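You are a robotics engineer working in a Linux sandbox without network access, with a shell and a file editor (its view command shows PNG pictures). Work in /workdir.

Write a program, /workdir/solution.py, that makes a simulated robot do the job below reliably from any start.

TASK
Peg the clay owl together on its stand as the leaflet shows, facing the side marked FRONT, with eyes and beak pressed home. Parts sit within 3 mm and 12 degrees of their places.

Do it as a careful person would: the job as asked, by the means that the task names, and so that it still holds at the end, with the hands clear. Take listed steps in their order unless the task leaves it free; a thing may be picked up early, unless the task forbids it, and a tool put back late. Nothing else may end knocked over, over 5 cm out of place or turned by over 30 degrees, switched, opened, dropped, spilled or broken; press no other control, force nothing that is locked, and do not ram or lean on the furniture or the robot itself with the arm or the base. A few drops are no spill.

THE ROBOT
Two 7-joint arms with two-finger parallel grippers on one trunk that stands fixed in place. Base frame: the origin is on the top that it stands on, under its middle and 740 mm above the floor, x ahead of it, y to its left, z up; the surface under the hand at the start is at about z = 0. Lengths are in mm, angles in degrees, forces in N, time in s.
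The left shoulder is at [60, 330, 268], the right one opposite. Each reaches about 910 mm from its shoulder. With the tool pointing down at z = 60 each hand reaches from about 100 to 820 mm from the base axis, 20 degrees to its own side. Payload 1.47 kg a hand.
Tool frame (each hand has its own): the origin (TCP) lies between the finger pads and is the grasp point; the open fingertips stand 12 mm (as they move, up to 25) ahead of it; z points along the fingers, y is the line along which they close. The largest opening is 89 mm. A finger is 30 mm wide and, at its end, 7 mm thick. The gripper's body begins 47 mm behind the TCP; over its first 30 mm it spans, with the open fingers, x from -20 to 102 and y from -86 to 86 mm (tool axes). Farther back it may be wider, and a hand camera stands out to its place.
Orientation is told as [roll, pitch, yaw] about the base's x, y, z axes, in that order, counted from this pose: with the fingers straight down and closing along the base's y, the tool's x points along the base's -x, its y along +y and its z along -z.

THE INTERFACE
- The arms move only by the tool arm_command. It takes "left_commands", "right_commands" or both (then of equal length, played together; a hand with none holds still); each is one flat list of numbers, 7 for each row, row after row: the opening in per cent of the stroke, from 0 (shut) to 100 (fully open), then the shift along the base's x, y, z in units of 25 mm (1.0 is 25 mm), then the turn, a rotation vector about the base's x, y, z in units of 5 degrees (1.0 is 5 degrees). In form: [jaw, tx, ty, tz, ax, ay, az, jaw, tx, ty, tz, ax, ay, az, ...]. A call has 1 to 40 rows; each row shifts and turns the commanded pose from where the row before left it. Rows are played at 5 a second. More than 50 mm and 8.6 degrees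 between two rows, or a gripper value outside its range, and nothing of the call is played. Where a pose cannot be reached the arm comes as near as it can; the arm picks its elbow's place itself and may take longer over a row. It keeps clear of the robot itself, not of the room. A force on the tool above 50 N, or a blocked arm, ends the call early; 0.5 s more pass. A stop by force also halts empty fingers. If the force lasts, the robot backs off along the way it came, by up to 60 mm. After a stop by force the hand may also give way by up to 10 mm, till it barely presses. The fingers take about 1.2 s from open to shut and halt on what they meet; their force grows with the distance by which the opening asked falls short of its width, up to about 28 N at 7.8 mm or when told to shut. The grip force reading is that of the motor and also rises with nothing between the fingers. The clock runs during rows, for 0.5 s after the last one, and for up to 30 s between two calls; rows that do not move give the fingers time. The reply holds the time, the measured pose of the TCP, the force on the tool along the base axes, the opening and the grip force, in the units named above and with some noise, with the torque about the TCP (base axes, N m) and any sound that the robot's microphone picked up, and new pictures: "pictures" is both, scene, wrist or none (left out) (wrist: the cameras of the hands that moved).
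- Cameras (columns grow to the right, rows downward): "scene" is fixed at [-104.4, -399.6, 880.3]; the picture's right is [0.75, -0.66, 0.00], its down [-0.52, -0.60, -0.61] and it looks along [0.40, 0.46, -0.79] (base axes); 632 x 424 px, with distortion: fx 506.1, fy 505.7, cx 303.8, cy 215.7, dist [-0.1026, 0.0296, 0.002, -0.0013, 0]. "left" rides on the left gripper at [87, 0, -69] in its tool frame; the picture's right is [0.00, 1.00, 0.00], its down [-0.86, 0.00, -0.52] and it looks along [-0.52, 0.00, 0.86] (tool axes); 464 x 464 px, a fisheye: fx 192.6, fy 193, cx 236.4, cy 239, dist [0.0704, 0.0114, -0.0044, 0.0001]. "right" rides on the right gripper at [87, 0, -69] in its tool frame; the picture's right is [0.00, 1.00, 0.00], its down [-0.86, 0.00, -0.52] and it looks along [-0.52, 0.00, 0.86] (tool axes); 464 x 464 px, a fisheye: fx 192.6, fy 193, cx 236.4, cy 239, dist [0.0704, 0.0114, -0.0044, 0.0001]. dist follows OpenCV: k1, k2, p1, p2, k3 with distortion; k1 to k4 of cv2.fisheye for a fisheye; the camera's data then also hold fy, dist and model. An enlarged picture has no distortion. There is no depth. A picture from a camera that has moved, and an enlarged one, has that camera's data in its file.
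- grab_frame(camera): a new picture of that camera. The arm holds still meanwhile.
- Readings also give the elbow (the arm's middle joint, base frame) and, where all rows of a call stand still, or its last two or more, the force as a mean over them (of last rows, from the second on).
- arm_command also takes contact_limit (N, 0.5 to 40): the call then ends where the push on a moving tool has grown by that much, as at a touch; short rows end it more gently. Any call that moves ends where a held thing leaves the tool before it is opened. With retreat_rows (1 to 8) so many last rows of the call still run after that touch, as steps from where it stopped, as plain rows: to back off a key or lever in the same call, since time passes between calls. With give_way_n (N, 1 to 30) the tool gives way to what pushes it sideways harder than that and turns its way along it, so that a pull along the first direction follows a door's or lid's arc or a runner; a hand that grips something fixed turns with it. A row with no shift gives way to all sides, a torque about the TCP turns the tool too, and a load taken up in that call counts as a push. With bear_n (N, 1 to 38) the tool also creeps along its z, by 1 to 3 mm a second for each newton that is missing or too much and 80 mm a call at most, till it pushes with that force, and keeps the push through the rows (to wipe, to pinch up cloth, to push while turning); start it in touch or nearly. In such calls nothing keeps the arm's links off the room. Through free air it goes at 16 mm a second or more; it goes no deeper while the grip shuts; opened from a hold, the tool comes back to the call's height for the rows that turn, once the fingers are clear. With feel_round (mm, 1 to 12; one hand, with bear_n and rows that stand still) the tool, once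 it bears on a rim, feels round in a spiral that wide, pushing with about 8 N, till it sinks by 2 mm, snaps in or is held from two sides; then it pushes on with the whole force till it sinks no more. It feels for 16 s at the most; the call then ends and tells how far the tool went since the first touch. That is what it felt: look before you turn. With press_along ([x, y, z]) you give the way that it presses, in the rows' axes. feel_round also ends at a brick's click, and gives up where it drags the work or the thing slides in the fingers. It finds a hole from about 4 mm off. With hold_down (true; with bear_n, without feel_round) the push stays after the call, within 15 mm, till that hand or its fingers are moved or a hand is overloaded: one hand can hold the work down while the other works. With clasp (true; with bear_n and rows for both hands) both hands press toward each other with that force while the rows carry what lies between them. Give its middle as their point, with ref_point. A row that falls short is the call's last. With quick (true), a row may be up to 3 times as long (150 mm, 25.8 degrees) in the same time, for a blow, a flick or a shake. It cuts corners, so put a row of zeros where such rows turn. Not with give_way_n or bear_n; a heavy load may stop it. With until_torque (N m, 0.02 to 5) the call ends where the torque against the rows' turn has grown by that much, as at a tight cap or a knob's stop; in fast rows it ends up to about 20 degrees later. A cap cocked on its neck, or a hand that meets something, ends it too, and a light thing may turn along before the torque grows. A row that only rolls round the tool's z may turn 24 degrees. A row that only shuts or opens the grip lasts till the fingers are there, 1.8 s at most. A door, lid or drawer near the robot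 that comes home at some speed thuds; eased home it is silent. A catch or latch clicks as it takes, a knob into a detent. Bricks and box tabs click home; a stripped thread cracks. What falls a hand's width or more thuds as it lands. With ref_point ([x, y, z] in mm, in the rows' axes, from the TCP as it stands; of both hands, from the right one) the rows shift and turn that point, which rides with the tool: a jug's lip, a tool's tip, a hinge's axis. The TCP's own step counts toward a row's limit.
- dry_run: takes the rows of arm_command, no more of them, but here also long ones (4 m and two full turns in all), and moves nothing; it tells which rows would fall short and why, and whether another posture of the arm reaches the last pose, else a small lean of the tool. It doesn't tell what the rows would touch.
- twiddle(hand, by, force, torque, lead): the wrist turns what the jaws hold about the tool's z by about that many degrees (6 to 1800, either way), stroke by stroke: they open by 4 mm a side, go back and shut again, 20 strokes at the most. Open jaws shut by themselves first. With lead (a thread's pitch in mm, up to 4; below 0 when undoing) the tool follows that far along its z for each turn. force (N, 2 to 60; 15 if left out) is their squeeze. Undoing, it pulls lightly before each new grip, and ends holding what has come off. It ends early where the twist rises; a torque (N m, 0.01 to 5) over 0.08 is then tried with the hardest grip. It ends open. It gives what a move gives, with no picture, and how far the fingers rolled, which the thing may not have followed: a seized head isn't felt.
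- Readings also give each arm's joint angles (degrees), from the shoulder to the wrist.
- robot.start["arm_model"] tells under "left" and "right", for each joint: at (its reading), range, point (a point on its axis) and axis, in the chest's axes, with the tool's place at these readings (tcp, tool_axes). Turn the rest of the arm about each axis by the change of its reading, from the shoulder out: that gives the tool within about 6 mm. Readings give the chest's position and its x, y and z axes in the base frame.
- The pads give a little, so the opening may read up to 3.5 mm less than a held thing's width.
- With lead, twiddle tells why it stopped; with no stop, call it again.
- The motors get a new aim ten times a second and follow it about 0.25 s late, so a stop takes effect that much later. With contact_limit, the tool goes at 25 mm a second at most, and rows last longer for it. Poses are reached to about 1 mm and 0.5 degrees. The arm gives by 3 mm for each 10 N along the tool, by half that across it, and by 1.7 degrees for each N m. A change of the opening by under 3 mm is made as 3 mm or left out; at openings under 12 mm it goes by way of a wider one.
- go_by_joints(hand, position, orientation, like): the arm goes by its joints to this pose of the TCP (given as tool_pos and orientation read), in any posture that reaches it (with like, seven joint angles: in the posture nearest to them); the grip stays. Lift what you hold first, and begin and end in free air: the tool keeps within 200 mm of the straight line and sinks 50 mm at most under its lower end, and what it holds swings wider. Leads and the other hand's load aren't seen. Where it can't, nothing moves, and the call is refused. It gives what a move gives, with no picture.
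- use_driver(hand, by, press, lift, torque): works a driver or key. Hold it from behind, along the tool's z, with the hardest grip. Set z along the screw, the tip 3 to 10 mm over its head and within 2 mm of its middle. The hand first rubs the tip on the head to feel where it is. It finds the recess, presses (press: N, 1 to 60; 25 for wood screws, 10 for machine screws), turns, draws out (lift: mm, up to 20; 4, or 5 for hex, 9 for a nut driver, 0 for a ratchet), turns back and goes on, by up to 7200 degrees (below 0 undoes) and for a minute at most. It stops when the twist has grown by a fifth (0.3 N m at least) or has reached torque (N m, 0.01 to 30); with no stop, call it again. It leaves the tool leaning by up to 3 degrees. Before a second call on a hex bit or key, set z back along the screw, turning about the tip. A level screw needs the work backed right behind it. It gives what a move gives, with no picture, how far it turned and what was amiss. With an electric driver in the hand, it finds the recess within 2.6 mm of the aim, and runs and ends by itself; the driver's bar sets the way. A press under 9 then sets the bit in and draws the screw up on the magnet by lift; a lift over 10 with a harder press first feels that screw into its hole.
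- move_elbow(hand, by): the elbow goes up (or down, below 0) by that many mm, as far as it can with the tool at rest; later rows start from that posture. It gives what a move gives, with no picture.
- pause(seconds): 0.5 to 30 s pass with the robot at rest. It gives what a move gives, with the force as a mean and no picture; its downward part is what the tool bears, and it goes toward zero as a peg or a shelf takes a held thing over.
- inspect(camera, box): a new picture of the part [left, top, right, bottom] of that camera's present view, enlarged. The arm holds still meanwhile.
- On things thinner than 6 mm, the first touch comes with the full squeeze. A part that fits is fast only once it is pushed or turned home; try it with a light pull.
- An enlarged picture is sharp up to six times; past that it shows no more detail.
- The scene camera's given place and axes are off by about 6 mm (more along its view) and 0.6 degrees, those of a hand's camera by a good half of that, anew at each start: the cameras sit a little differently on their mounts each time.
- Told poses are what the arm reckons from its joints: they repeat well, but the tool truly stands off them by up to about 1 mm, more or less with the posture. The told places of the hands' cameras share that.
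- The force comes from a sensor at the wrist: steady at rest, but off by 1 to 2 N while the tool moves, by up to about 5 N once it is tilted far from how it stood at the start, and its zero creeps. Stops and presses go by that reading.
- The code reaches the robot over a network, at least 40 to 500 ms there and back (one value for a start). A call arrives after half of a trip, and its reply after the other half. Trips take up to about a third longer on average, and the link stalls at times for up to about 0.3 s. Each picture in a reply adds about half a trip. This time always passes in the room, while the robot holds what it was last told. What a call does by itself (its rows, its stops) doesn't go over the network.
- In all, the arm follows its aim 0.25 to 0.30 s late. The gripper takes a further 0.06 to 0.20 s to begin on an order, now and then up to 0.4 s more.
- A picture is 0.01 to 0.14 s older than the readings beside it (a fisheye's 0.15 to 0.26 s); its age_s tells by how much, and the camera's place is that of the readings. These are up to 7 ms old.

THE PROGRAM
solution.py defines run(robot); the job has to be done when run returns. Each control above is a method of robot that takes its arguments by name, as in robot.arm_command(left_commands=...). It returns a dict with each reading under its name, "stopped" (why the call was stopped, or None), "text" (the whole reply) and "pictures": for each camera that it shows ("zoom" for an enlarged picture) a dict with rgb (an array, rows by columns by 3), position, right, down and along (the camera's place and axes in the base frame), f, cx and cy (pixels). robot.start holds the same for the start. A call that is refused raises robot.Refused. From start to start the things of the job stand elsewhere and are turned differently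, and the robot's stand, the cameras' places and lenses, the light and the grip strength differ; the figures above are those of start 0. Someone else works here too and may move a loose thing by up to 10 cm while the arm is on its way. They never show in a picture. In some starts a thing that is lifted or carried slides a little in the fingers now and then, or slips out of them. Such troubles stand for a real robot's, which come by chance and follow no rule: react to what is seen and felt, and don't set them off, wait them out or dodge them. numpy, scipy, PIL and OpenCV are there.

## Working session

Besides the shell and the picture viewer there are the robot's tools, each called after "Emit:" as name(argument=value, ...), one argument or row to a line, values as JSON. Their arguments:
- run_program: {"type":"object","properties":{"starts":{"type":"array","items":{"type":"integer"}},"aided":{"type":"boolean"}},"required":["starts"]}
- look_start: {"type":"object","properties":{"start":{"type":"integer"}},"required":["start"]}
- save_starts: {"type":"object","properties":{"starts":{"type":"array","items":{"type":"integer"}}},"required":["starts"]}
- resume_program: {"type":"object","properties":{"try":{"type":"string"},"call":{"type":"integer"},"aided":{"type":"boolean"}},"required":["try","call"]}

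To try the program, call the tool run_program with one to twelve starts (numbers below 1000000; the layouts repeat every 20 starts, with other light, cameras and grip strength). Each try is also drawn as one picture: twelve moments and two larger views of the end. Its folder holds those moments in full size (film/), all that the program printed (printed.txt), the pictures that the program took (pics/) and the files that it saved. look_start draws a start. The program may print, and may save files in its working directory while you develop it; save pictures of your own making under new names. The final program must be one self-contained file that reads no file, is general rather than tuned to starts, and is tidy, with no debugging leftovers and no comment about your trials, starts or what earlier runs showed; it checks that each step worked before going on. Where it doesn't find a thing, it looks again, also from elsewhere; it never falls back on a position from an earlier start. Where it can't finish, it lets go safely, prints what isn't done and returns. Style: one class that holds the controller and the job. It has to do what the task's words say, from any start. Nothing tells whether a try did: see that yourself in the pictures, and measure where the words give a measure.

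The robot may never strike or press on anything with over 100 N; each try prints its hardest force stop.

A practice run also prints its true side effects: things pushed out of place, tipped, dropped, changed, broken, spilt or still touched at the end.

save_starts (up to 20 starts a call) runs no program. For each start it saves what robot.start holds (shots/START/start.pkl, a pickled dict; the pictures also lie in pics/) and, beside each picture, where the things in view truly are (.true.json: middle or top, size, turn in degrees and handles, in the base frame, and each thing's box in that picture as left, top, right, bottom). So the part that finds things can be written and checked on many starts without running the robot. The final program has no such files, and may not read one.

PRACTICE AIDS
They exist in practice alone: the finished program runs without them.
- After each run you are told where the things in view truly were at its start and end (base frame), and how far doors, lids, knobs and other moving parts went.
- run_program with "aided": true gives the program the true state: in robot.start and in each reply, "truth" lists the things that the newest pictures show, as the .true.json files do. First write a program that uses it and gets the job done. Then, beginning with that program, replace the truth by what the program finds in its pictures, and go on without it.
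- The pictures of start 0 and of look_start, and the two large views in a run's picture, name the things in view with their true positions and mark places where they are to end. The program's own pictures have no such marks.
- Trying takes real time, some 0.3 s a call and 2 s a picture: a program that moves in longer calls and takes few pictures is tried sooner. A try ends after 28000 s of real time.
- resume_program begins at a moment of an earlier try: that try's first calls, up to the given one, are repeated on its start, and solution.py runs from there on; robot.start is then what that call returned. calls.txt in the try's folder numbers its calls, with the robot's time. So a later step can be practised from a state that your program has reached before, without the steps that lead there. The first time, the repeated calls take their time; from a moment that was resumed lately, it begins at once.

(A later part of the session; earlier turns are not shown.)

```bash
cd /workdir && cat src/h_builder.py | head -270
```

```text
class OwlBuilder:
    """Finds the parts, plans the arms' moves and pegs the owl together."""

    def __init__(self, robot):
        self.robot, self.reply = robot, robot.start
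        self.random = np.random.default_rng(1)
        self.jaws = {hand: 100.0 for hand in HANDS}
        self.held = {hand: None for hand in HANDS}
        self.things, self.walls, self.wall_solids, self.obstacles, self.strains = [], [], [], [], {}
        self.edges, self.setbacks, self.meeting, self.snapped = None, [], False, False
        pictures = robot.start["pictures"]
        self.gains = {camera: white_balance(picture["rgb"]) for camera, picture in pictures.items()}
        self.lenses = {hand: lens_of(pictures[hand]) for hand in HANDS}
        self.told_mounts = {hand: inverse(self.tool(hand)) @ camera_pose(pictures[hand]) for hand in HANDS}
        self.mounts = {hand: np.eye(4) for hand in HANDS}

    # ------------------------------------------------------------ readings and plain moves

    def tool(self, hand):
        return tool_pose(self.reply, hand)

    def joints(self, hand):
        return np.array(self.reply[hand + "_joint angles"], float)

    def width(self, hand):
        return self.reply[hand + "_width"]

    def place(self, thing, T):
        """Notes a thing's new pose; the parts that it carries go along."""
        for part in self.things:
            if part.step and part.step.carrier == thing.kind:
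                self.place(part, T @ inverse(thing.T) @ part.T)
        thing.T = T

    def note(self, reply):
        """Takes in new readings; tells whether the call ran to its end."""
        self.reply = reply
        self.snapped |= "snap" in str(reply.get("heard"))
        for hand, thing in self.held.items():
            if thing:
                self.place(thing, self.tool(hand) @ thing.grip)
        if reply["stopped"]: LOG("STOP", reply["stopped"][:90])  #DEV
        if "out of reach" in reply["text"]: LOG("SHORT", [l for l in reply["text"].split("\n") if "reach" in l or "angles" in l])  #DEV
        return not reply["stopped"] and "out of reach" not in reply["text"]

    def move(self, hand, way, step=30.0, rest=0, **options):
        """Moves the tool straight from pose to pose, so many mm in each row, then holds it for some rows."""
        rows, A = [], self.tool(hand)
        for B in np.reshape(way, (-1, 4, 4)):
            shift, turned = B[:3, 3] - A[:3, 3], turn_vector(B[:3, :3] @ A[:3, :3].T)
            count = int(max(1, np.ceil(norm(shift) / step), np.ceil(norm(turned) / 8)))
            rows += [[self.jaws[hand], *shift / count / 25, *turned / count / 5]] * count
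            A = B
        rows += [[self.jaws[hand]] + [0] * 6] * rest
        return all(self.note(self.robot.arm_command(**{hand + "_commands": np.ravel(rows[i:i + 40]).tolist()}, **options))
                   for i in range(0, len(rows), 40))

    def set_jaws(self, hand, opening):
        wanted = float(np.clip(100 * opening / STROKE, 0, 100))
        if wanted != self.jaws[hand]:
            self.jaws[hand] = wanted
            self.move(hand, [], rest=3)

    def settle(self):
        self.note(self.robot.pause(seconds=0.5))

    # ------------------------------------------------------------ keeping clear

    def named(self, kind):
        return next((thing for thing in self.things if thing.kind == kind), None)

    def standing(self, but=None):
        """The known things that are in no hand."""
        return [t for t in self.things if t is not but and all(t is not h for h in self.held.values())]

    def map_obstacles(self):
        self.strains = {}
        self.obstacles = self.walls + TRUNK_BOXES
        for thing in self.standing():
            if thing.kind == "leaflet":
                self.obstacles.append(box(thing.T @ spin(Y * 28), (-2, -215, 0), (300, 215, 303)))
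            elif thing.shape.grips:
                self.obstacles.append(box(thing.T, thing.shape.hull.min(0), thing.shape.hull.max(0)))
            else:
                self.obstacles += [box(thing.T, p.middle - p.half, p.middle + p.half) for p in thing.shape.pieces[:3]]

    def on_tool(self, hand):
        """Balls that cover a hand and what it holds."""
        balls, thing = hand_balls(self.width(hand)), self.held[hand]
        return np.r_[[[*apply(thing.grip, thing.shape.middle), thing.shape.reach]], balls] if thing else balls

    def ball_room(self, centres, radii, floor):
        """The least room that balls keep from the obstacles and from a height."""
        distance, low = centres[..., 2] - floor, max(floor + 10, (centres[..., 2] - radii).min() - 30)
        for block in self.obstacles:
            if block.top > low:
                distance = np.minimum(distance, box_distance(block, centres))
        return (distance - radii).min(-1)

    def room(self, hand, joints, working=False, other=None):
        """The room that an arm has to spare in each of some postures, also toward its limits and singular postures.

        At work the hand itself is checked elsewhere; on the way it keeps above all loose things, and clear
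        of the other arm, which has the given postures or stands as it does."""
        centres, radii, links = arm_balls(hand, joints, hand_balls(40) if working else self.on_tool(hand))
        outer = (links >= 2) & (links < (8 if working else 9))
        margins = np.select([links == 8, links == 6], [10, 12 if working else 22], 32)
        room = [self.ball_room(centres[:, outer], (radii + margins)[outer], 10 if working else FLIGHT_FLOOR),
                2 * (joint_room(np.atleast_2d(joints)) - 12), 300 * (agility(hand, joints) - 0.095)]
        for link, (first, last), gap in SELF_GAPS:
            a, b = links == link, (first <= links) & (links <= last)
            room.append(2 * (ball_gap(centres[:, a], radii[a], centres[:, b], radii[b]) - gap))
        theirs, their_radii, their_links = arm_balls(OTHER[hand], self.joints(OTHER[hand]) if other is None else other,
                                                     self.on_tool(OTHER[hand]))
        for our_last, their_last, gap in [(8, 8, 42)] if not working else MEETING_GAPS if self.meeting else [(8, 1, 42)]:
            a, b = links <= our_last, their_links <= their_last
            room.append(ball_gap(centres[:, a], radii[a], theirs[:, b].reshape(-1, 3), np.tile(their_radii[b], len(theirs))) - gap)
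        return np.min(room, 0)

    def strain(self, hand, joints, working=False, other=None):
        """How awkward postures are; inf where they cannot be taken."""
        room, sag = self.room(hand, joints, working, other), elbow_sag(hand, joints)
        return np.where((room > 0) & (sag < 65), 4 * ramp(room, 30, 0) ** 2 + (sag / 28) ** 2, np.inf)

    def try_sweeps(self, hand, starts, ends):
        """The postures in which the arm ends as its tool goes the way of some sweeps, and what each costs."""
        count = int((np.abs(ends - starts) * JOINT_EFFORT).max() / 4) + 3
        track = np.r_[starts[None], follow(hand, starts, tool_of(hand, np.linspace(starts, ends, count)[1:]))]
        room = self.room(hand, track.reshape(-1, 7)).reshape(count, -1)
        free = (room >= np.minimum(np.maximum.accumulate(room) - 2, 0)).all(0) & (room[-1] > 0)
        free &= np.abs(np.diff(track, axis=0)).max((0, 2)) < 15
        cost = 0.5 + norm((ends - starts) * JOINT_EFFORT) / 60 + 2 * ramp(room[count // 5:], 25, 0).max(0)
        return track[-1], np.where(free, cost, np.inf)

    def route(self, hand, goals, costs, judge):
        """Sweeps that take the tool to where one of the goal postures has it, and the arm to a posture that the judge likes.

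        The arm places its elbow itself, by the least motion of its joints; so a tree of foreseen postures is grown."""
        nodes = [Record(joints=self.joints(hand), cost=0, legs=[], tried=np.zeros(len(goals)))]
        for attempt in range(14):
            joints = np.array([node.joints for node in nodes])
            hope = norm((joints[:, None] - goals) * JOINT_EFFORT) / 60 + [0.5 * node.cost + node.tried for node in nodes]
            hope += costs + self.random.normal(0, 0.3 + 0.1 * attempt, hope.shape)
            starts, chosen = np.unravel_index(np.argsort(hope, axis=None)[:16], hope.shape)
            ends, spent = self.try_sweeps(hand, joints[starts], goals[chosen])
            total = spent + costs[chosen] + [nodes[i].cost for i in starts]
            if total.min() < np.inf:
                total[total < np.inf] += judge(ends[total < np.inf])
            if total.min() < np.inf:
                k = total.argmin()
                return nodes[starts[k]].legs + [(joints[starts[k]], goals[chosen[k]])]
            for i, k in zip(starts, chosen):
                nodes[i].tried[k] = 100
            share = self.random.uniform(0.1, 1, (8, len(starts), 1))
            aims = (joints[starts] + share * (goals[chosen] - joints[starts])).reshape(-1, 7)
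            aims += self.random.normal(0, 18 + 2 * attempt, aims.shape) / JOINT_EFFORT
            aims = aims[self.strain(hand, aims) < np.inf][:20]
            if len(aims):
                starts = norm((joints[:, None] - aims) * JOINT_EFFORT).argmin(0)
                for i, aim, end, cost in zip(starts, aims, *self.try_sweeps(hand, joints[starts], aims)):
                    if cost < np.inf:
                        nodes.append(Record(joints=end, cost=nodes[i].cost + cost, legs=nodes[i].legs + [(joints[i], aim)],
                                            tried=np.zeros(len(goals))))
        LOG("no route", hand, len(nodes), len(goals))  #DEV
        return None

    def go(self, hand, goals, costs, judge):
        """Takes an arm through free air to about one of some postures; tells whether it got there."""
        for _ in range(4):
            legs = self.route(hand, goals, costs, judge)
            if not legs:
                return False
            for i, leg in enumerate(legs):
                way = sweep(hand, *leg)
                track = follow(hand, self.joints(hand), way)[:, 0]
                if i and self.room(hand, track).min() < -4 or not self.move(hand, way, step=48, rest=1):
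                    break
                if np.abs(track[-1] - self.joints(hand)).max() > 8: LOG("QERR", hand, leg[0].round(), track[-1].round(), (self.joints(hand) - track[-1]).round(), self.room(hand, track).min())  #DEV
            else:
                if judge(self.joints(hand)[None])[0] < np.inf:
                    return True
        return False

    def go_to_any(self, options, other=None):
        """Takes a hand to one of its tool poses, given as {hand: (poses, costs)}; gives the hand, or None."""
        found = []
        for hand, (poses, costs) in options.items():
            joints, which = postures(hand, poses, 18, 18, 40)
            costs = np.asarray(costs)[which] + (elbow_sag(hand, joints) / 28) ** 2
            hope = costs + norm((joints - self.joints(hand)) * JOINT_EFFORT) / 60
            order = np.argsort(hope)[:1500]
            strain = self.strain(hand, joints[order], other=other) if len(order) else np.zeros(0)
            order, strain = order[strain < np.inf][:300], strain[strain < np.inf][:300]
            if len(order):
                found.append(((hope[order] + strain).min(), hand, joints[order], costs[order] + strain / 2))
        for _, hand, goals, costs in sorted(found, key=lambda f: f[0]):
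            if self.go(hand, goals, costs, lambda joints: self.strain(hand, joints, other=other)):
                return hand
        return None

    def make_way(self, hand, other):
        """Parks an arm on its own side, clear of the given postures of the other one."""
        places = list(product((150, 280, 400), (260, 360, 460), (240, 380, 500), range(-135, 136, 45)))
        poses = [pose((x, -y * SIDE[hand], z), turn(Z * yaw) @ TOOL_DOWN) for x, y, z, yaw in places]
        return self.go_to_any({hand: (poses, [-y / 100 for _, y, _, _ in places])}, other)

    def track(self, hand, joints, way):
        """The postures, as (steps, N, 7), in which an arm at work follows a way from N given ones, and their strain."""
        steps = [T for A, B in zip(way, way[1:]) for T in straight(A, B, 25, 8)]
        track = np.r_[joints[None], follow(hand, joints, steps)]
        strain = self.strain(hand, track.reshape(-1, 7), True).reshape(len(track), -1).max(0)
        return track, np.where(np.abs(np.diff(track, axis=0)).max((0, 2)) < 20, strain, np.inf)

    def tracks_out(self, hand, way):
        """All tracks on which an arm can follow a way out into open air, and their strain."""
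        joints = postures(hand, way[0], 8)[0]
        joints = joints[self.strain(hand, joints, True) < np.inf] if len(joints) else joints
        if not len(joints):
            return None, np.array([np.inf])
        track, strain = self.track(hand, joints, way)
        centres, radii, links = arm_balls(hand, track[-1], np.zeros((0, 4)))
        high = self.ball_room(centres[:, links >= 5], radii[links >= 5] + 32, FLIGHT_FLOOR) > 0
        return track, np.where(high, strain, np.inf)

    def stage(self, hand, way):
        """Takes the hand to the outer end of a way, in a posture from which it can follow the way in."""
        self.map_obstacles()
        track, strain = self.tracks_out(hand, way)
        if strain.min() == np.inf:
            return False
        track, strain, other = track[:, strain < np.inf], strain[strain < np.inf], OTHER[hand]
        likely = track[:, np.argmin(strain + norm((track[-1] - self.joints(hand)) * JOINT_EFFORT) / 60)]
        for attempt in range(1 if self.meeting else 2):
            if attempt or self.crowds(hand, likely):
                swept = np.r_[likely, np.linspace(self.joints(hand), likely[-1], 5)]
                if not (self.make_way(other, swept) or self.make_way(other, likely)):
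                    continue
            if self.go(hand, track[-1], strain / 2, lambda joints: self.track(hand, joints, way[::-1])[1]):
                inward = self.track(hand, self.joints(hand)[None], way[::-1])[0][:, 0]
                return not self.crowds(hand, inward) or bool(self.make_way(other, inward))
        return False

    def crowds(self, hand, track):
        """Whether the other arm is in the way of any of these postures."""
        centres, radii, _ = arm_balls(hand, track, self.on_tool(hand))
        theirs, their_radii, links = arm_balls(OTHER[hand], self.joints(OTHER[hand]), self.on_tool(OTHER[hand]))
        return not self.meeting and ball_gap(centres, radii, theirs[0, links >= 2], their_radii[links >= 2]).min() < 55

    # ------------------------------------------------------------ looking

    def view_of(self, camera, picture):
        T = camera_pose(picture)
        if camera in HANDS:
            T = pose((self.tool(camera) @ self.told_mounts[camera])[:3, 3], T[:3, :3]) @ self.mounts[camera]
        return Record(rgb=np.float32(picture["rgb"] * self.gains[camera]), T=T, lens=lens_of(picture), hand=camera,
                      robot=robot_solids(self.reply) + [(np.eye(4), TRUNK.pieces)], slack=(0.6, 0.06), shown=None)

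    def camera(self, hand):
        return Record(T=self.tool(hand) @ self.told_mounts[hand] @ self.mounts[hand], lens=self.lenses[hand])

    def frame(self, hand):
        return self.view_of(hand, self.robot.grab_frame(camera=hand)["pictures"][hand])

    def zoom(self, hand, point, size):
        """An enlarged view of what lies within so many mm about a point."""
        camera = self.camera(hand)
        half = np.clip(np.arctan(size / 2 / norm(point - camera.T[:3, 3])) * camera.lens.K[0, 0], 38, 130)
        middle = np.clip(project(camera, point), half, 464 - half)
```

```bash
cd /workdir && cat src/h_builder.py | tail -n +271
```

```text
        edges = np.r_[middle - half, middle + half].round().astype(int).tolist()
        return self.view_of(hand, self.robot.inspect(camera=hand, box=edges)["pictures"]["zoom"])

    def sees(self, hand, point, solids, farthest=420):
        camera = self.camera(hand).T
        way = point - camera[:3, 3]
        return (norm(way) < farthest and angle_between(way, camera[:3, 2]) < 45
                and not hidden(camera[:3, 3], point + 12 * all_round(6), robot_solids(self.reply), 6).any()
                and not hidden(camera[:3, 3], point[None], solids).any())

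    def aim(self, points, earlier=(), hands=HANDS, heights=(52, 75), distance=250, but=None, other=None):
        """Brings a free hand's camera to where it sees the points from a new side; gives that hand, or None."""
        self.map_obstacles()
        points = np.atleast_2d(points)
        hands = [hand for hand in hands if not self.held[hand]]
        solids = as_solids(t for t in self.things if t is not but) + [(np.eye(4), TRUNK.pieces)]
        solids += robot_solids(self.reply, [hand for hand in HANDS if hand not in hands])
        sides = []
        for around, height in product(np.arange(0, 360, 15) + self.random.uniform(0, 15), heights):
            side = turn(Z * around) @ turn(-Y * height) @ X
            cost = 25 * hidden(points[0] + side * distance, points, solids, 1.0, 3.0).mean()
            for view in earlier:
                cost += 12 * ramp(abs(unit(view.T[:3, 3] - points[0]) @ side), 0.4, 1) ** 2
            sides.append((cost, side))
        sides.sort(key=lambda s: s[0])
        for chosen, reach in ((sides[:len(sides) // 2], distance), (sides, 1.4 * distance)):
            cameras = np.array([pose(points[0] + side * reach, turn_onto(Z, -side)) for _, side in chosen])
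            cameras = (cameras[:, None] @ CAMERA_TURNS).reshape(-1, 4, 4)
            costs = np.repeat([cost for cost, _ in chosen], len(CAMERA_TURNS))
            hand = self.go_to_any({h: (cameras @ inverse(self.told_mounts[h]), costs) for h in hands}, other)
            if hand:
                return hand
        return None

    def look_round(self, point, size, count, views=(), **options):
        """Adds enlarged views of a point, from different sides, till there are so many."""
        views = list(views)
        for _ in range(count - len(views)):
            hand = self.aim(point, views, **options)
            if hand:
                views.append(self.zoom(hand, point, size))
        return views

    # ------------------------------------------------------------ learning what is where

    def find_room(self, frames):
        """Finds the walls, the stand, the leaflet and the peg blocks, as far as they are not known."""
        self.edges, (left_wall, right_wall) = table_edges(frames)
        (_, right), (far, left) = self.edges
        spans = (((far - 8, -2000, -50), (2000, 2000, 2000)),
                 ((-2000, left - 5, -50), (2000, 2000, 2000 if left_wall else 60)),
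                 ((-2000, -2000, -50), (2000, right + 5, 2000 if right_wall else 60)))
        self.walls = [box(np.eye(4), *span) for span in spans]
        self.wall_solids = [(np.eye(4), [piece(corners(*span), None) for span in spans])]
        self.find_fixtures(frames)

    def find_fixtures(self, frames):
        for kind in FOOTPRINTS:
            T = None if self.named(kind) else find_fixture(kind, frames, self.standing(), self.edges)
            if T is not None:
                self.things.append(new_thing(kind, T, (8, 8, 0.5, 0.2, 0.2, 4)))

    def fit_fixture(self, thing, views, turns, mounts=None):
        """Fits a large thing closely, trying it turned in so many ways."""
        trials = [new_thing(thing.kind, thing.T @ spin(Z * 360 * k / turns), thing.doubt) for k in range(turns)]
        for trial in trials:
            trial.mounts = mounts and dict(mounts)
            adjust([trial], views, self.standing(thing), (14, 9, 6, 3, 2, 1, 1), trial.mounts)
        best = max(trials, key=lambda trial: trial.agreement)
        LOG("fixture", thing.kind, best.T[:3, 3], [round(t.agreement, 2) for t in trials]); SHOW(thing.kind, views, [best])  #DEV
        if best.agreement > 0.4:
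            thing.T, thing.agreement = best.T, best.agreement
            if mounts:
                mounts.update(best.mounts)

    def calibrate(self):
        """Measures the stand, and by it how each camera sits on its hand."""
        stand, views = self.named("stand"), []
        for hand in HANDS:
            own = self.look_round(apply(stand.T, (0, 0, 45)), 200, 2, hands=[hand], heights=(60, 85), but=stand)
            views += self.look_round(apply(stand.T, (0, 0, 45)), 200, 4, own, hands=[hand], heights=(38, 50), but=stand)
            self.make_way(hand, None)
        self.fit_fixture(stand, views, 4, self.mounts)
        LOG("mounts", [(m[:3, 3], turn_vector(m[:3, :3])) for m in self.mounts.values()])  #DEV
        return stand.agreement > 0.6

    def overlook(self, spread):
        """Wide views of the whole table from above."""
        frames = []
        (_, right), (far, left) = self.edges
        for hand, y in (("left", min(left - 250, 280)), ("right", max(right + 250, -280))):
            for x in (170, far - 300):
                point = np.array([x, y, 0]) + self.random.uniform(-spread, spread, 3) * [1, 2, 0]
                if self.aim(point, hands=[hand], heights=(80,), distance=380):
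                    frames.append(self.frame(hand))
        return frames

    def missing(self):
        kinds = [step.kind for step in STEPS]
        return [kind for kind in SHAPES if sum(t.kind == kind for t in self.things) < kinds.count(kind)]

    def spots(self, frames):
        """Places where wide views show clay that belongs to no known thing, the likeliest first."""
        spots = []
        for frame in frames:
            for patch in patches(from_above(frame), self.things, 5):
                place = patch.place[:2]
                if (place > np.maximum(self.edges[0] + 15, (-60, -900))).all() and (place < self.edges[1] - 20).all():
                    spot = next((s for s in spots if s.colour == patch.colour
                                 and off_line(patch, s.place) < 12 + 0.4 * np.sqrt(s.area)), None)
                    if spot is None:
                        spots.append(spot := Record(**vars(patch), lines=[], views=[]))
                    spot.lines.append(patch)
                    place = crossing(spot.lines)
                    spot.place = place if 0 < place[2] < 130 else min(spot.lines, key=lambda p: p.way[2]).place
                    spot.area = np.median([p.area for p in spot.lines])
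        return sorted(spots, key=lambda s: -min(s.area, 300) * min(len(s.lines), 3) / (2 if s.colour == "grey" else 1))

    def supports(self):
        return [t for t in self.things if t.kind in ("stand", "low block", "tall block")]

    def examine(self, spot, waiting):
        """Looks closely at a spot and takes in the parts that lie there; the waiting spots share the looks."""
        for count in (2, 3, 5):
            kinds = [kind for kind in self.missing() if (SHAPES[kind].colour == "grey") == (spot.colour == "grey")]
            if not kinds:
                return
            for _ in range(count - len(spot.views)):
                hand = self.aim(spot.place + 8 * Z, spot.views)
                for s in [spot] + waiting if hand else ():
                    sight = self.camera(hand).T[:3, 3] - s.place
                    if s is spot or (len(s.views) < 2 and len(s.lines) > 1 and unit(sight)[2] > 0.7
                                     and self.sees(hand, s.place + 15 * Z, as_solids(self.things))
                                     and all(angle_between(sight, v.T[:3, 3] - s.place) > 30 for v in s.views)):
                        s.views.append(self.zoom(hand, s.place, 50 + np.sqrt(s.area)))
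            while kinds:
                seen = [[p for p in patches(view, self.things, 1.5, spot.place[2])
                         if (p.colour == "grey") == (spot.colour == "grey") and p.area > 70
                         and off_line(p, spot.place) < 20 + 0.4 * np.sqrt(spot.area)] for view in spot.views]
                sets = [s for s in product(*[s[:4] for s in seen if s]) if len(s) > 1]
                if not sets:
                    if any(seen) and count == 2:
                        break
                    return
                lines = min(sets, key=lambda s: sum(off_line(p, crossing(s)) + 0.1 * off_line(p, spot.place) for p in s))
                kinds.sort(key=lambda k: abs(np.log(SHAPES[k].area / max(p.area for p in lines)))
                           + 3 * np.mean([SHAPES[k].colour != p.colour for p in lines]))
                thing = recognise(kinds, spot.views, self.things, crossing(lines), max(p.area for p in lines), self.random)
                LOG("examine", spot.place, spot.colour, round(spot.area), len(spot.views), thing and (thing.kind, round(thing.agreement, 2), middle_of(thing), round(angle_between(thing.T[:3, 2], Z)), lowest(thing.shape, thing.T).round(1))); SHOW("examine", spot.views, [thing] if thing else [])  #DEV
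                if not thing or thing.agreement < {2: 0.8, 3: 0.7, 5: 0.55}[count]:
                    if count == 3 and (not thing or thing.agreement < 0.3):
                        return
                    break
                self.take_in(thing, spot.views)
                kinds = [kind for kind in kinds if kind in self.missing()]

    def take_in(self, thing, views):
        """Adds a part to the known things; the body's front is told by its dots."""
        height = lowest(thing.shape, thing.T)
        if abs(height) < 2.4:
            thing.T = shifted(thing.T, -Z * height * 0.8)
        if thing.shape.twins == 0:
            thing.T = min((thing.T @ spin(Z * a) for a in range(180)), key=lambda T: abs(T[2, 0]))
        self.things.append(thing)
        for _ in range(4) if thing.kind == "body" else ():
            sides = thing.T, thing.T @ spin(Z * 180)
            front, back = ([c - 1.1 for c in (breast_contrast(T, view) for view in views) if c] for T in sides)
            LOG("dots", np.round(front, 2), np.round(back, 2))  #DEV
            if max(front + back, default=0) > 0.03:
                thing.T = sides[int(sum(back) > sum(front))]
                break
            views = self.look_round(middle_of(thing), 100, len(views) + 1, views, heights=(40,), but=thing)

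    def gather(self, frames=(), wanted=None):
        """Looks for the parts whose places are not known, from new places each time."""
        for attempt in range(4):
            if not (wanted in self.missing() if wanted else self.missing()):
                return
            frames = frames if frames and not attempt else self.overlook(40 * attempt)
            self.find_fixtures(frames)
            for thing in self.supports():
                if not thing.agreement:
                    views = self.look_round(middle_of(thing), 2.3 * thing.shape.reach, 2, distance=300, but=thing)
                    self.fit_fixture(thing, views, 2 // thing.shape.twins)
            spots = self.spots(frames)[:18]
            LOG("spots", [(s.place.round(), s.colour, round(s.area), len(s.lines)) for s in spots])  #DEV
            while spots:
                spot = spots.pop(0)
                if all(norm(middle_of(t) - spot.place) > 0.6 * t.shape.reach for t in self.things if t.shape.grips):
                    self.examine(spot, spots[:12])

    def forget(self, thing):
        LOG("forget", thing.kind)  #DEV
        self.things = [t for t in self.things if t is not thing]

    def unmoved(self, hand):
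        """Forgets the loose things that a wide view shows to be gone; tells whether all are still there."""
        frame, gone = self.frame(hand), []
        for thing in self.standing():
            points = apply(thing.T, thing.shape.core)
            way = points - frame.T[:3, 3]
            shown = (angle_between(way, frame.T[:3, 2]) < 58) & (norm(way) < 25 * thing.shape.reach)
            shown &= ~hidden(frame.T[:3, 3], points, frame.robot + as_solids(t for t in self.things if t is not thing), 3, 25)
            bare = likeness(sample(frame.rgb, project(frame, points)[None])[0], "green") > 0.5
            if thing.step is None and thing.kind != "stand" and (bare & shown).sum() > 0.35 * len(points):
                gone.append(thing)
        for thing in gone:
            self.forget(thing)
        return not gone

    def get_bearings(self):
        """Learns the room and the cameras' mounts, and finds all parts; tells whether the stand was found."""
        frames = [self.view_of(camera, picture) for camera, picture in self.robot.start["pictures"].items()]
        self.find_room(frames)
        for attempt in range(3):
            if self.named("stand") and self.calibrate():
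                frames = self.overlook(0)
                self.forget(self.named("leaflet"))
                self.find_room(frames + [self.view_of("scene", self.robot.start["pictures"]["scene"])])
                self.gather(frames)
                return True
            frames += self.overlook(30 * attempt)
            self.things = []
            self.find_room(frames)
        return False
```

```bash
cd /workdir && cat src/i_handling.py | head -270
```

```text
    # ------------------------------------------------------------ planning grasps

    def lying_site(self, thing):
        poses = twins_of(thing.shape, thing.T) if thing.shape.twins == 0 else [thing.T]
        return new_site(thing.shape, poses, self.solids_near(thing.T, thing))

    def seat_site(self, thing, step):
        """A part's seat; with a loose peg it may be let go somewhat short of it."""
        seat = self.seat_of(step)
        out = seat[:3, 2] * (step.slide + 10) - seat[:3, 1] * (4 if step.kind == "wing" else 0)
        poses, costs, outs = zip(*[(T @ pose(Z * short), 1.2 * short, out - seat[:3, 2] * short)
                                   for short in ((0,) if step.tight else (0, 2, 4)) for T in twins_of(thing.shape, seat)])
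        return new_site(thing.shape, poses, self.solids_near(seat, thing), costs, outs)

    def seat_of(self, step):
        return self.named(step.carrier).T @ step.seat

    def solids_near(self, T, but):
        near = [t for t in self.standing(but) if norm(middle_of(t) - T[:3, 3]) < 180 + t.shape.reach]
        near.sort(key=lambda t: norm(middle_of(t) - T[:3, 3]))
        return as_solids(near) + [(np.eye(4), TRUNK.pieces)] + self.wall_solids

    def way_out(self, tool, out, balls, points, solids):
        """A free way for the hand from a pose, first by the given shift and then on into open air."""
        hover = shifted(tool, out)
        ways = [Z, unit(Z - tool[:3, 2]), -tool[:3, 2]] + list(unit(ring(1, 1, 8)))
        stages = np.array([shifted(hover, way * length) for length in (5, 30, 55, 80, 110, 150) for way in ways])
        centres = balls[:, :3] @ tool[:3, :3].T + stages[:, None, :3, 3]
        for stage in stages[self.ball_room(centres, balls[:, 3] + 16, FLIGHT_FLOOR) > 0][:8]:
            if gaps(points, straight(hover, stage, 12), solids).min() > 1.5:
                return [tool, hover, stage]
        return None

    def least_strain(self, hand, tool):
        """About how awkward it is for an arm to work with its tool at a pose; more so where that has failed."""
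        key = hand, np.round(tool[:3, 1:] * (10, 10, 0.035)).astype(int).tobytes()
        if key not in self.strains:
            joints = postures(hand, tool)[0]
            self.strains[key] = self.strain(hand, joints, True).min() if len(joints) else np.inf
        return self.strains[key] + self.wariness(hand, tool)

    def wariness(self, hand, tool):
        return sum(6 * ramp(norm(np.divide(apart(tool, T), (60, 30))), 1, 0.3) for h, T in self.setbacks if h == hand)

    def access(self, hand, grasp, site, limit, thorough):
        """The best way for a hand to get to a site with a grasp, if that costs less than the limit."""
        costs, best = rough_costs(site, [grasp])[0], None
        for k in np.argsort(costs):
            if costs[k] >= limit:
                break
            found = Record(cost=costs[k] + (0 if site.partner else self.least_strain(hand, site.poses[k] @ grasp.tool)))
            if thorough and found.cost < limit:
                if (hand, grasp.key, k) not in site.checked:
                    site.checked[hand, grasp.key, k] = self.close_check(hand, grasp, site, k)
                found = site.checked[hand, grasp.key, k]
            if found and found.cost < limit:
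                best, limit = found, found.cost - 0.7
        return best

    def close_check(self, hand, grasp, site, k):
        """Checks all the way to one pose of a site, and finds how wide the jaws may open there."""
        tool, width, part = site.poses[k] @ grasp.tool, grasp.width, [(site.poses[k], site.shape.pieces)]
        if site.partner:
            return parting(site.shape, new_grasp(inverse(MID_AIR) @ tool, width), site.partner)
        passage = [shifted(tool, site.outs[k] * share) for share in (0, 0.1, 0.25, 0.45, 0.7, 1)]
        points = hand_points(width, width + 5, True)
        if gaps(points, tool, site.solids)[0] < LEAST_GAP:
            return None
        gap = gaps(points, passage, site.solids).min()
        if min(gap, gaps(hand_points(width + 5, width + 5, True), passage, part).min()) < LEAST_GAP:
            return None
        balls = np.r_[hand_balls(width + 12), [[*apply(inverse(grasp.tool), site.shape.middle), site.shape.reach]]]
        load = np.c_[apply(inverse(grasp.tool), site.shape.hull), np.zeros(len(site.shape.hull))]
        way = self.way_out(tool, site.outs[k], balls, np.r_[points, load], site.solids)
        if way is None:
            return None
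        opening = next((width + more for more in (12, 8) if gaps(hand_points(width, width + more, True), passage,
                                                                 site.solids + part).min() > min(gap, 1.9) - 0.1), width + 5)
        strain = self.tracks_out(hand, way)[1]
        return Record(cost=site.costs[k] + gap_cost(gap) + strain.min() + 6 * ramp((strain < np.inf).sum(), 5, 1)
                      + self.wariness(hand, tool), way=way, opening=opening, T=site.poses[k])

    def serve(self, hand, grasp, sites, limit, thorough):
        """How a grasp serves at all of some sites, if that costs less than the limit."""
        found = Record(cost=grasp.cost, hand=hand, grasp=grasp, accesses=[])
        for site in sites:
            access = self.access(hand, grasp, site, limit - found.cost, thorough)
            if not access:
                return None
            found.cost += access.cost
            found.accesses.append(access)
        return found

    def best_grasp(self, options, sites, hands, limit):
        """The hand and grasp that serve best at all of some sites, or None."""
        best = None
        for first in range(0, len(options), 24):
            batch = [g for g in options[first:first + 24] if g.bound < limit]
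            for site in sites:
                batch = [g for g, costs in zip(batch, rough_costs(site, batch)) if g.cost + costs.min() < limit]
            for grasp, hand in product(batch, hands):
                found = self.serve(hand, grasp, sites, limit, False) and self.serve(hand, grasp, sites, limit, True)
                if found:
                    best, limit = found, found.cost - 0.7
        return best

    def plan(self, thing, step):
        """How to pick a part up: for its seat, else for passing it to the other hand, else for laying it down elsewhere."""
        self.map_obstacles()
        shape, source, seat = thing.shape, self.lying_site(thing), self.seat_site(thing, step)
        options = grasps(shape, thing.T)
        best = self.best_grasp(options, [seat, source], HANDS, 32)
        if best: best.how = "direct"  #DEV
        for hand in HANDS if not best or best.cost > PASSING_COST + 6 else ():
            plain = self.best_grasp(options, [source], [hand], 45)
            takers = grasps(shape, self.seat_of(step))
            for _ in range(6) if plain else ():
                limit = (best.cost - 1 if best else 50) - PASSING_COST
                taker = self.best_grasp(takers, [seat], [OTHER[hand]], limit - plain.cost)
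                if not taker:
                    break
                giver = self.best_grasp(options, [passing_site(shape, taker.grasp), source], [hand], limit - taker.cost)
                if giver:
                    best = Record(**{**vars(giver), "cost": giver.cost + taker.cost + PASSING_COST})
                    best.how = "pass"  #DEV
                takers = [g for g in takers if norm(np.divide(apart(g.tool, taker.grasp.tool), (14, 35))) > 1]
            if plain and (not best or plain.cost + LAYING_COST < best.cost):
                best = Record(**{**vars(plain), "cost": plain.cost + LAYING_COST})
                best.how = "lay"  #DEV
        return best

    def free_places(self, thing):
        """Places on the table with room round them, the best first."""
        stand = self.named("stand").T[:3, 3]
        places = np.array(list(product(np.arange(150, 560, 30.0), np.arange(-480, 481, 30.0), [10])))
        room = np.min([piece_distance(p, apply(inverse(T), places)) for T, pieces in
                       as_solids(self.standing(thing)) + [(np.eye(4), TRUNK.pieces)] for p in pieces], 0)
        wide = self.ball_room((places + 150 * Z)[:, None], 0, -100)
        arms = np.min([norm(places[:, :2] - shoulder(hand)[:2]) for hand in HANDS], 0)
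        worth = np.minimum(room, 90) + np.minimum(wide, 200) / 3 + np.minimum(arms, 300) / 3 - norm(places - stand) / 30
        worth += self.random.uniform(0, 15, len(worth))
        return [p[:2] for p in places[np.argsort(-worth)][room[np.argsort(-worth)] > thing.shape.reach + 15]]

    # ------------------------------------------------------------ handling parts

    def holds(self, hand):
        """Whether the part is still between the jaws; if not, its place is no longer known."""
        thing = self.held[hand]
        if thing and self.width(hand) < 1.2:
            LOG("LOST", thing.kind, self.width(hand))  #DEV
            self.held[hand] = None
            self.forget(thing)
        return self.held[hand] is not None

    def hold_of(self, hand):
        """The grasp that a hand has on its part, as last seen."""
        thing = self.held[hand]
        x, y, z = apply(thing.grip, thing.shape.skin).T
        y = y[(np.abs(x) < 15) & (z < fingertip(self.width(hand)))]
        return new_grasp(inverse(thing.grip), np.clip(np.ptp(y) if len(y) else 0, self.width(hand), self.width(hand) + 2))

    def refit(self, thing, views, doubt, carrier=None):
        """Fits a part, and what is to carry it, anew to fresh views; tells whether it was found."""
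        trials = [new_thing(thing.kind, thing.T, doubt)]
        if carrier:
            trials.append(new_thing(carrier.kind, carrier.T, (0.9, 0.05) if carrier.kind == "stand" else (0.9, 2)))
        others = [t for t in self.things if t is not thing and t is not carrier]
        adjust(trials, views, others, (3.5, 2.5, 1.5, 1, 0.7, 0.5, 0.5))
        if views and trials[0].agreement < (0.7 if len(views) > 1 else 0.45):
            found = recognise([thing.kind], views, others + trials[1:], middle_of(thing), 2 * thing.shape.area, self.random,
                              thing.T)
            LOG("  sought", round(trials[0].agreement, 2), found and round(found.agreement, 2))  #DEV
            if found and found.agreement > trials[0].agreement + 0.1:
                trials[0].T = nearest_twin(thing.shape, found.T, thing.T)
                adjust(trials, views, others, (1.5, 1, 0.7, 0.5))
        LOG("  refit", thing.kind, len(views), [(round(t.agreement, 2), t.seen) for t in trials], *misfit(thing.shape, trials[0].T, thing.T)); SHOW(thing.kind, views, trials)  #DEV
        if trials[0].agreement < 0.45:
            return False
        if carrier and trials[1].agreement > 0.3:
            self.place(carrier, trials[1].T)
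        self.place(thing, trials[0].T)
        for hand in HANDS:
            if self.held[hand] is thing:
                thing.grip = inverse(self.tool(hand)) @ thing.T
        return True

    def close_up(self, hand, thing):
        view = self.zoom(hand, middle_of(thing), 2 * thing.shape.reach + 25)
        view.slack = (0.15, 0.03)
        return view

    def approach(self, hand, way):
        """Takes a hand to the last halt on its way in; whatever comes of it, the next try is to differ."""
        self.setbacks.append((hand, way[0]))
        if not self.stage(hand, way):
            LOG("  NOSTAGE")  #DEV
            return False
        if self.move(hand, way[2]) and self.move(hand, way[1], rest=2, contact_limit=10):
            return True
        self.move(hand, way[2], step=8)
        return False

    def close_on(self, hand, thing, hover, tool):
        """Brings the open jaws round a part and shuts them; tells whether they hold it."""
        self.move(hand, [hover, tool], step=3, contact_limit=6)
        LOG("  down", self.tool(hand)[:3, 3] - tool[:3, 3], self.reply[hand + "_force"])  #DEV
        if apart(self.tool(hand), tool)[0] > 2.5:
            return False
        opening = self.width(hand)
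        self.set_jaws(hand, 0)
        LOG("  width", self.width(hand), self.reply[hand + "_force"], self.reply[hand + "_grasp_force"])  #DEV
        if self.width(hand) < 1.2:
            self.set_jaws(hand, opening)
            return False
        if self.held[OTHER[hand]]:
            self.held[OTHER[hand]] = None
            self.set_jaws(OTHER[hand], self.width(OTHER[hand]) + 11)
        self.held[hand], thing.grip = thing, inverse(self.tool(hand)) @ thing.T
        return True

    def take(self, hand, thing, access):
        """Picks a part up from where it lies."""
        tool, hover, stage = access.way
        self.set_jaws(hand, access.opening)
        self.setbacks.append((hand, tool))
        if not self.stage(hand, access.way) or not self.unmoved(hand):
            return
        before = apply(inverse(thing.T), apply(tool, 20 * Z))
        there = (self.move(hand, [stage, hover], rest=2, contact_limit=10)
                 and self.refit(thing, [self.close_up(hand, thing)], (0.8, 0.8, 0.3, 0.5, 0.5, 1.5)))
        shift = apply(thing.T, before) - apply(tool, 20 * Z)
        if there and norm(shift) < 3.5 and differ(thing.shape, thing.T, access.T) < 5:
            self.close_on(hand, thing, shifted(hover, shift), shifted(tool, shift))
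        self.move(hand, hover, step=8)
        self.move(hand, stage, rest=2)
        if self.holds(hand):
            self.refit(thing, [self.close_up(hand, thing)], (0.5, 2.5))
        else:
            self.forget(thing)

    def offer(self, hand, way):
        """Holds the part out, low and beside the stand, where the other hand can follow a way given in this tool's axes."""
        self.map_obstacles()
        other, facing = OTHER[hand], turn_onto(Z - way[0][:3, 2], SIDE[hand] * Y)
        turns = Rotation.from_euler("yxz", self.random.uniform(-1, 1, (500, 3)) * (180, 25, 45), degrees=True).as_matrix()
        places = self.random.uniform((200, -220, 110), (480, 220, 330), (500, 3))
        poses = np.array([pose(place, R @ facing) for place, R in zip(places, turns)])
        costs = places[:, 2] / 60 + 4 * ramp(norm((places - self.named("stand").T[:3, 3])[:, :2]), 160, 80)
        for whose, T in ((hand, np.eye(4)), (other, way[0]), (other, way[2])):
            joints, which = postures(whose, poses @ T, 18, 18, 40)
            if not len(joints):
                return False
            ease = np.bincount(which, np.exp(-self.strain(whose, joints, other=UPRIGHT)), len(poses))
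            poses, costs = poses[ease > 0], costs[ease > 0] - np.log(ease[ease > 0])
        best = np.argsort(costs)[:12]
        self.make_way(other, None)
        return bool(self.go_to_any({hand: (poses[best], costs[best])}))

    def pass_over(self, hand, grasp, access):
        """Passes the held part to the other hand, which takes it with the given grasp."""
        thing, other = self.held[hand], OTHER[hand]
        self.set_jaws(other, access.opening)
        if not self.offer(hand, thing.grip @ access.way) or not self.holds(hand):
            return
        self.meeting, way = True, thing.T @ access.way
        if self.approach(other, way):
            if (self.holds(hand) and self.refit(thing, [self.close_up(h, thing) for h in HANDS], (1.5, 6))
                    and parting(thing.shape, new_grasp(access.way[0], grasp.width), self.hold_of(hand))):
                way = thing.T @ access.way
```

```bash
cd /workdir && cat src/i_handling.py | tail -n +271
```

```text
                self.close_on(other, thing, way[1], way[0])
            self.move(other, way[1], step=5)
            self.move(other, way[2], rest=2)
            if self.holds(other):
                self.refit(thing, [self.close_up(other, thing)], (0.4, 2))
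        self.meeting = False

    def let_go(self, hand, access):
        """Opens the jaws and draws the hand back."""
        self.held[hand] = None
        self.set_jaws(hand, access.opening)
        self.move(hand, shifted(self.tool(hand), access.way[1][:3, 3] - access.way[0][:3, 3]), step=5)
        self.move(hand, access.way[2], rest=2)

    def lay(self, hand, step=None):
        """Lays the held part down at a free place, so that it can be taken from there for a step."""
        self.map_obstacles()
        thing, shape, found = self.held[hand], self.held[hand].shape, []
        for i, place in enumerate(self.free_places(thing)[:30]):
            poses, costs = zip(*[(T, above + 3 * k) for k, tilt in enumerate(shape.rests) for above in (0.7, 6, 15)
                                 for T in twins_of(shape, laid(shape, place, 137.5 * i, tilt, above))])
            site = new_site(shape, poses, self.solids_near(poses[0], thing), costs)
            access = self.access(hand, self.hold_of(hand), site, 40, True)
            if access:
                plan = step and self.plan(new_thing(thing.kind, shifted(access.T, -Z * lowest(shape, access.T))), step)
                found.append((access.cost + (plan.cost if plan else 60 if step else 0), access))
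                if min(cost for cost, _ in found) < 14 + 3 * len(found):
                    break
        LOG("  lay", [round(cost) for cost, _ in found])  #DEV
        for _, access in sorted(found, key=lambda f: f[0]):
            if self.holds(hand) and self.approach(hand, access.way):
                self.move(hand, access.way[0], step=3, contact_limit=5)
                self.let_go(hand, access)
                self.forget(thing)

    # ------------------------------------------------------------ putting the owl together

    def line_up(self, hand, step, home, access):
        """Brings the held part just over its seat, as both hands' cameras show them; tells whether it is there."""
        thing, seat, other = self.held[hand], self.seat_of(step), OTHER[hand]
        mouth = apply(seat, Z * (step.slide if step.slide > 12 else 0))
        way = straight(access.way[1], access.way[0]) + straight(access.way[0], access.way[2], 30)
        track = follow(hand, self.joints(hand), way)[:, 0]
        self.set_jaws(other, STROKE)
        size, views = 2 * thing.shape.reach + 45, []
        for attempt in range(4):
            keys = [mouth + seat[:3, 2] * out for out in (6, 0.5, 1, 3, 12)] + [middle_of(thing)]
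            middle = (mouth + middle_of(thing)) / 2
            views = [self.zoom(other, middle, size)] if views else []
            if self.aim(keys, 2 * views + [self.camera(hand)], [other], (20, 32, 45), 230, thing, track):
                views.append(self.zoom(other, middle, size))
            if not self.holds(hand) or not self.refit(thing, views + [self.close_up(hand, thing)],
                                                      (1, 2) if attempt else (1.5, 6), self.named(step.carrier)):
                return False
            tool = self.seat_of(step) @ home @ inverse(thing.grip)
            width = round(self.width(hand))
            gap = gaps(hand_points(width, width + 4, True), shifted(tool, seat[:3, 2]), self.solids_near(seat, thing))[0]
            ready = self.seat_of(step) @ pose(Z * (step.slide + 3.5), home[:3, :3])
            LOG("  off", *misfit(thing.shape, thing.T, ready), "gap %.1f" % gap)  #DEV
            if gap < 0 or apart(tool, access.way[0])[1] > 12:
                return False
            lined_up = attempt and apart(thing.T, ready)[0] < 3 and apart(thing.T, ready)[1] < 5
            self.move(hand, ready @ inverse(thing.grip), step=4, rest=2, contact_limit=8)
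            if lined_up:
                return True
        return False

    def push(self, hand, direction, travel, force):
        """Pushes so far along a direction, or till a force is reached; then takes the load off the arm."""
        goal = shifted(self.tool(hand), direction * travel)
        if self.move(hand, goal, step=2 if force < 10 else 1.2, contact_limit=force):
            lag = (goal - self.tool(hand))[:3, 3] @ direction
            if lag > 1.5:
                self.move(hand, shifted(self.tool(hand), -direction * (lag - 1)))

    def push_home(self, hand, thing):
        """Pushes on a tight part with growing force, till it is heard to snap in."""
        for force in (20, 30, 39):
            if not self.snapped:
                self.push(hand, -thing.T[:3, 2], 3 + 0.6 * force, force)
                LOG("  home", force, self.reply[hand + "_force"], self.width(hand))  #DEV
        thing.snapped = self.snapped

    def insert(self, hand, step, access):
        """Sets the held part into its seat and lets go, or comes back out with it."""
        thing, home = self.held[hand], inverse(self.seat_of(step)) @ access.T
        if not self.approach(hand, access.way):
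            return
        proud, self.snapped = step.slide + 3.5, False
        if self.holds(hand) and self.line_up(hand, step, home, access):
            seat = self.seat_of(step)
            for force, beyond in ((6, 0.5), (12, 2), (20, 5)):
                self.push(hand, -seat[:3, 2], proud - home[2, 3] + beyond, force)
                proud = misfit(thing.shape, thing.T, seat)[0][2]
                LOG("  push", force, *misfit(thing.shape, thing.T, seat), self.reply[hand + "_force"], self.width(hand)); SHOW("push", [self.zoom(OTHER[hand], middle_of(thing), 90)], [thing])  #DEV
                if proud < home[2, 3] + (3 if step.tight else 1) or force > 6 and proud > step.slide - 3:
                    break
        if proud > min(step.slide - 5, 20):
            self.move(hand, access.way[1], step=5)
            self.move(hand, access.way[2], rest=1)
            return
        if step.tight:
            self.push_home(hand, thing)
        self.let_go(hand, access)
        views = [self.zoom(h, middle_of(thing), 2 * thing.shape.reach + 45) for h in HANDS if self.sees(h, middle_of(thing), [])]
        self.check(thing, step, views)

    def sits(self, thing, step):
        """Whether a part, as last seen, is in a step's seat, home or not."""
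        off, turned = misfit(thing.shape, thing.T, self.seat_of(step))
        return norm(off[:2]) < 2.8 and turned < 11 and -3 < off[2] < step.slide - 3

    def check(self, thing, step, views=()):
        """Looks whether a part is in its seat; if not, it has to be found anew."""
        for count in (2, 3):
            views = self.look_round(middle_of(thing), 2 * thing.shape.reach + 45, count, views, heights=(20, 40), but=thing)
            found = self.refit(thing, views, (1.5, 4), self.named(step.carrier))
            LOG("  SEATED" if found else "  UNSEEN", thing.kind, *misfit(thing.shape, thing.T, self.seat_of(step)))  #DEV
            if found and self.sits(thing, step):
                thing.step = step
                return
            views = ()
        self.forget(thing)

    def press(self, thing):
        """Presses a seated part home with the shut fingers."""
        self.map_obstacles()
        site, proud = self.lying_site(thing), misfit(thing.shape, thing.T, self.seat_of(thing.step))[0][2]
        site.outs = 12 * site.poses[:, :3, 2]
        plan = self.best_grasp(presses(thing.shape), [site], HANDS, 45)
        LOG("  PRESS", plan and (plan.hand, round(plan.cost, 1), plan.accesses[0].way[0][:3, 2]))  #DEV
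        thing.pressed += 1
        if plan:
            hand, way, self.snapped = plan.hand, plan.accesses[0].way, False
            self.set_jaws(hand, 0)
            if self.approach(hand, way):
                self.push(hand, -thing.T[:3, 2], proud + 19, 8)
                if thing.step.tight:
                    self.push_home(hand, thing)
                self.move(hand, way[1], step=4)
                self.move(hand, way[2], rest=1)
            self.set_jaws(hand, STROKE)

    def straighten(self, thing):
        """Grips a seated part that has turned in its play, and turns it back."""
        self.map_obstacles()
        plan = self.best_grasp(grasps(thing.shape, thing.T), [self.lying_site(thing)], HANDS, 30)
        LOG("  STRAIGHTEN", thing.kind, plan and (plan.hand, round(plan.cost, 1)))  #DEV
        if plan:
            hand, access = plan.hand, plan.accesses[0]
            self.set_jaws(hand, access.opening)
            if self.approach(hand, access.way):
                if self.close_on(hand, thing, access.way[1], access.way[0]):
                    yaw = turn_vector(self.seat_of(thing.step)[:3, :3] @ thing.T[:3, :3].T) * Z
                    self.move(hand, nudged(thing.T, np.r_[0, 0, 0, yaw]) @ inverse(thing.grip), rest=2, contact_limit=15)
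                self.let_go(hand, access)

    def fetch(self, step):
        """Picks up a part for a step."""
        self.gather()
        plans = [(self.plan(t, step), t) for t in self.things if t.kind == step.kind and t.step is None]
        plans = [(plan, thing) for plan, thing in plans if plan]
        if plans:
            plan, thing = min(plans, key=lambda p: p[0].cost)
            LOG("PLAN", step.kind, plan.hand, plan.how, round(plan.cost, 1), middle_of(thing), "tilts", [angle_between(a.way[0][:3, 2], -Z).round() for a in plan.accesses[::-1]], "origin", inverse(plan.grasp.tool)[:3, 3], plan.grasp.width)  #DEV
            self.take(plan.hand, thing, plan.accesses[-1])

    def deliver(self, hand, step):
        """Takes the held part to its seat, or to the other hand if that gets there better, or else back to the table."""
        self.map_obstacles()
        shape, hold, seat = self.held[hand].shape, self.hold_of(hand), self.seat_site(self.held[hand], step)
        access = self.access(hand, hold, seat, LAYING_COST, True)
        taker = self.best_grasp(grasps(shape, self.seat_of(step)), [passing_site(shape, hold), seat], [OTHER[hand]],
                                access.cost - PASSING_COST if access else LAYING_COST)
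        LOG("  deliver", hand, access and (round(access.cost, 1), access.way[0][:3, 2]), taker and ("PASS", round(taker.cost, 1)))  #DEV
        if taker:
            self.pass_over(hand, taker.grasp, taker.accesses[0])
        elif access:
            self.insert(hand, step, access)
        else:
            self.lay(hand, step)

    def seated(self, step):
        return next((thing for thing in self.things if thing.step is step), None)

    def is_home(self, step):
        thing = self.seated(step)
        if not thing or not self.named(step.carrier):
            return False
        proud = misfit(thing.shape, thing.T, self.seat_of(step))[0][2]
        if step.tight:
            return thing.snapped and proud < 2.5 or thing.pressed > 1 and proud < 1.2
        return proud < (2.5 if thing.pressed else 1.3)

    def do_step(self, step):
        """Works at a step till its part is seen to be home; tells whether it is."""
        self.setbacks = []
        for _ in range(24):
            thing, hand = self.seated(step), next((hand for hand in HANDS if self.holds(hand)), None)
            if self.is_home(step) or not self.named(step.carrier):
                break
            if thing:
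                self.press(thing)
                self.check(thing, step)
            elif hand:
                self.deliver(hand, step)
            else:
                self.fetch(step)
        return self.is_home(step)

    def review(self):
        """Turns the head straight and looks the whole owl over; tells whether all parts are home."""
        head = self.named("head")
        for _ in range(2):
            if head is self.named("head") and misfit(head.shape, head.T, self.seat_of(head.step))[1] > 2.5:
                self.straighten(head)
                self.check(head, head.step)
        views = self.look_round(apply(self.named("stand").T, 95 * Z), 170, 4, heights=(20, 35))
        for step in STEPS:
            if self.seated(step) and self.named(step.carrier):
                self.check(self.seated(step), step, views)
        return all(self.is_home(step) for step in STEPS)

    def leave(self):
        """Empties the hands and takes them clear."""
        for hand in HANDS:
            if self.holds(hand):
                self.lay(hand)
        self.map_obstacles()
        for hand in HANDS:
            self.make_way(hand, None)

    def build(self):
        try:
            for _ in range(2) if self.get_bearings() else ():
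                if not all(self.do_step(step) for step in STEPS) or self.review():
                    break
        except self.robot.Refused as refusal:
            print("A call was refused:", refusal)
        self.leave()
        left = [step.kind for step in STEPS if not self.is_home(step)]
        print("Not done: " + ", ".join(left) if left else "The owl is pegged together.")


def run(robot):
    OwlBuilder(robot).build()
```

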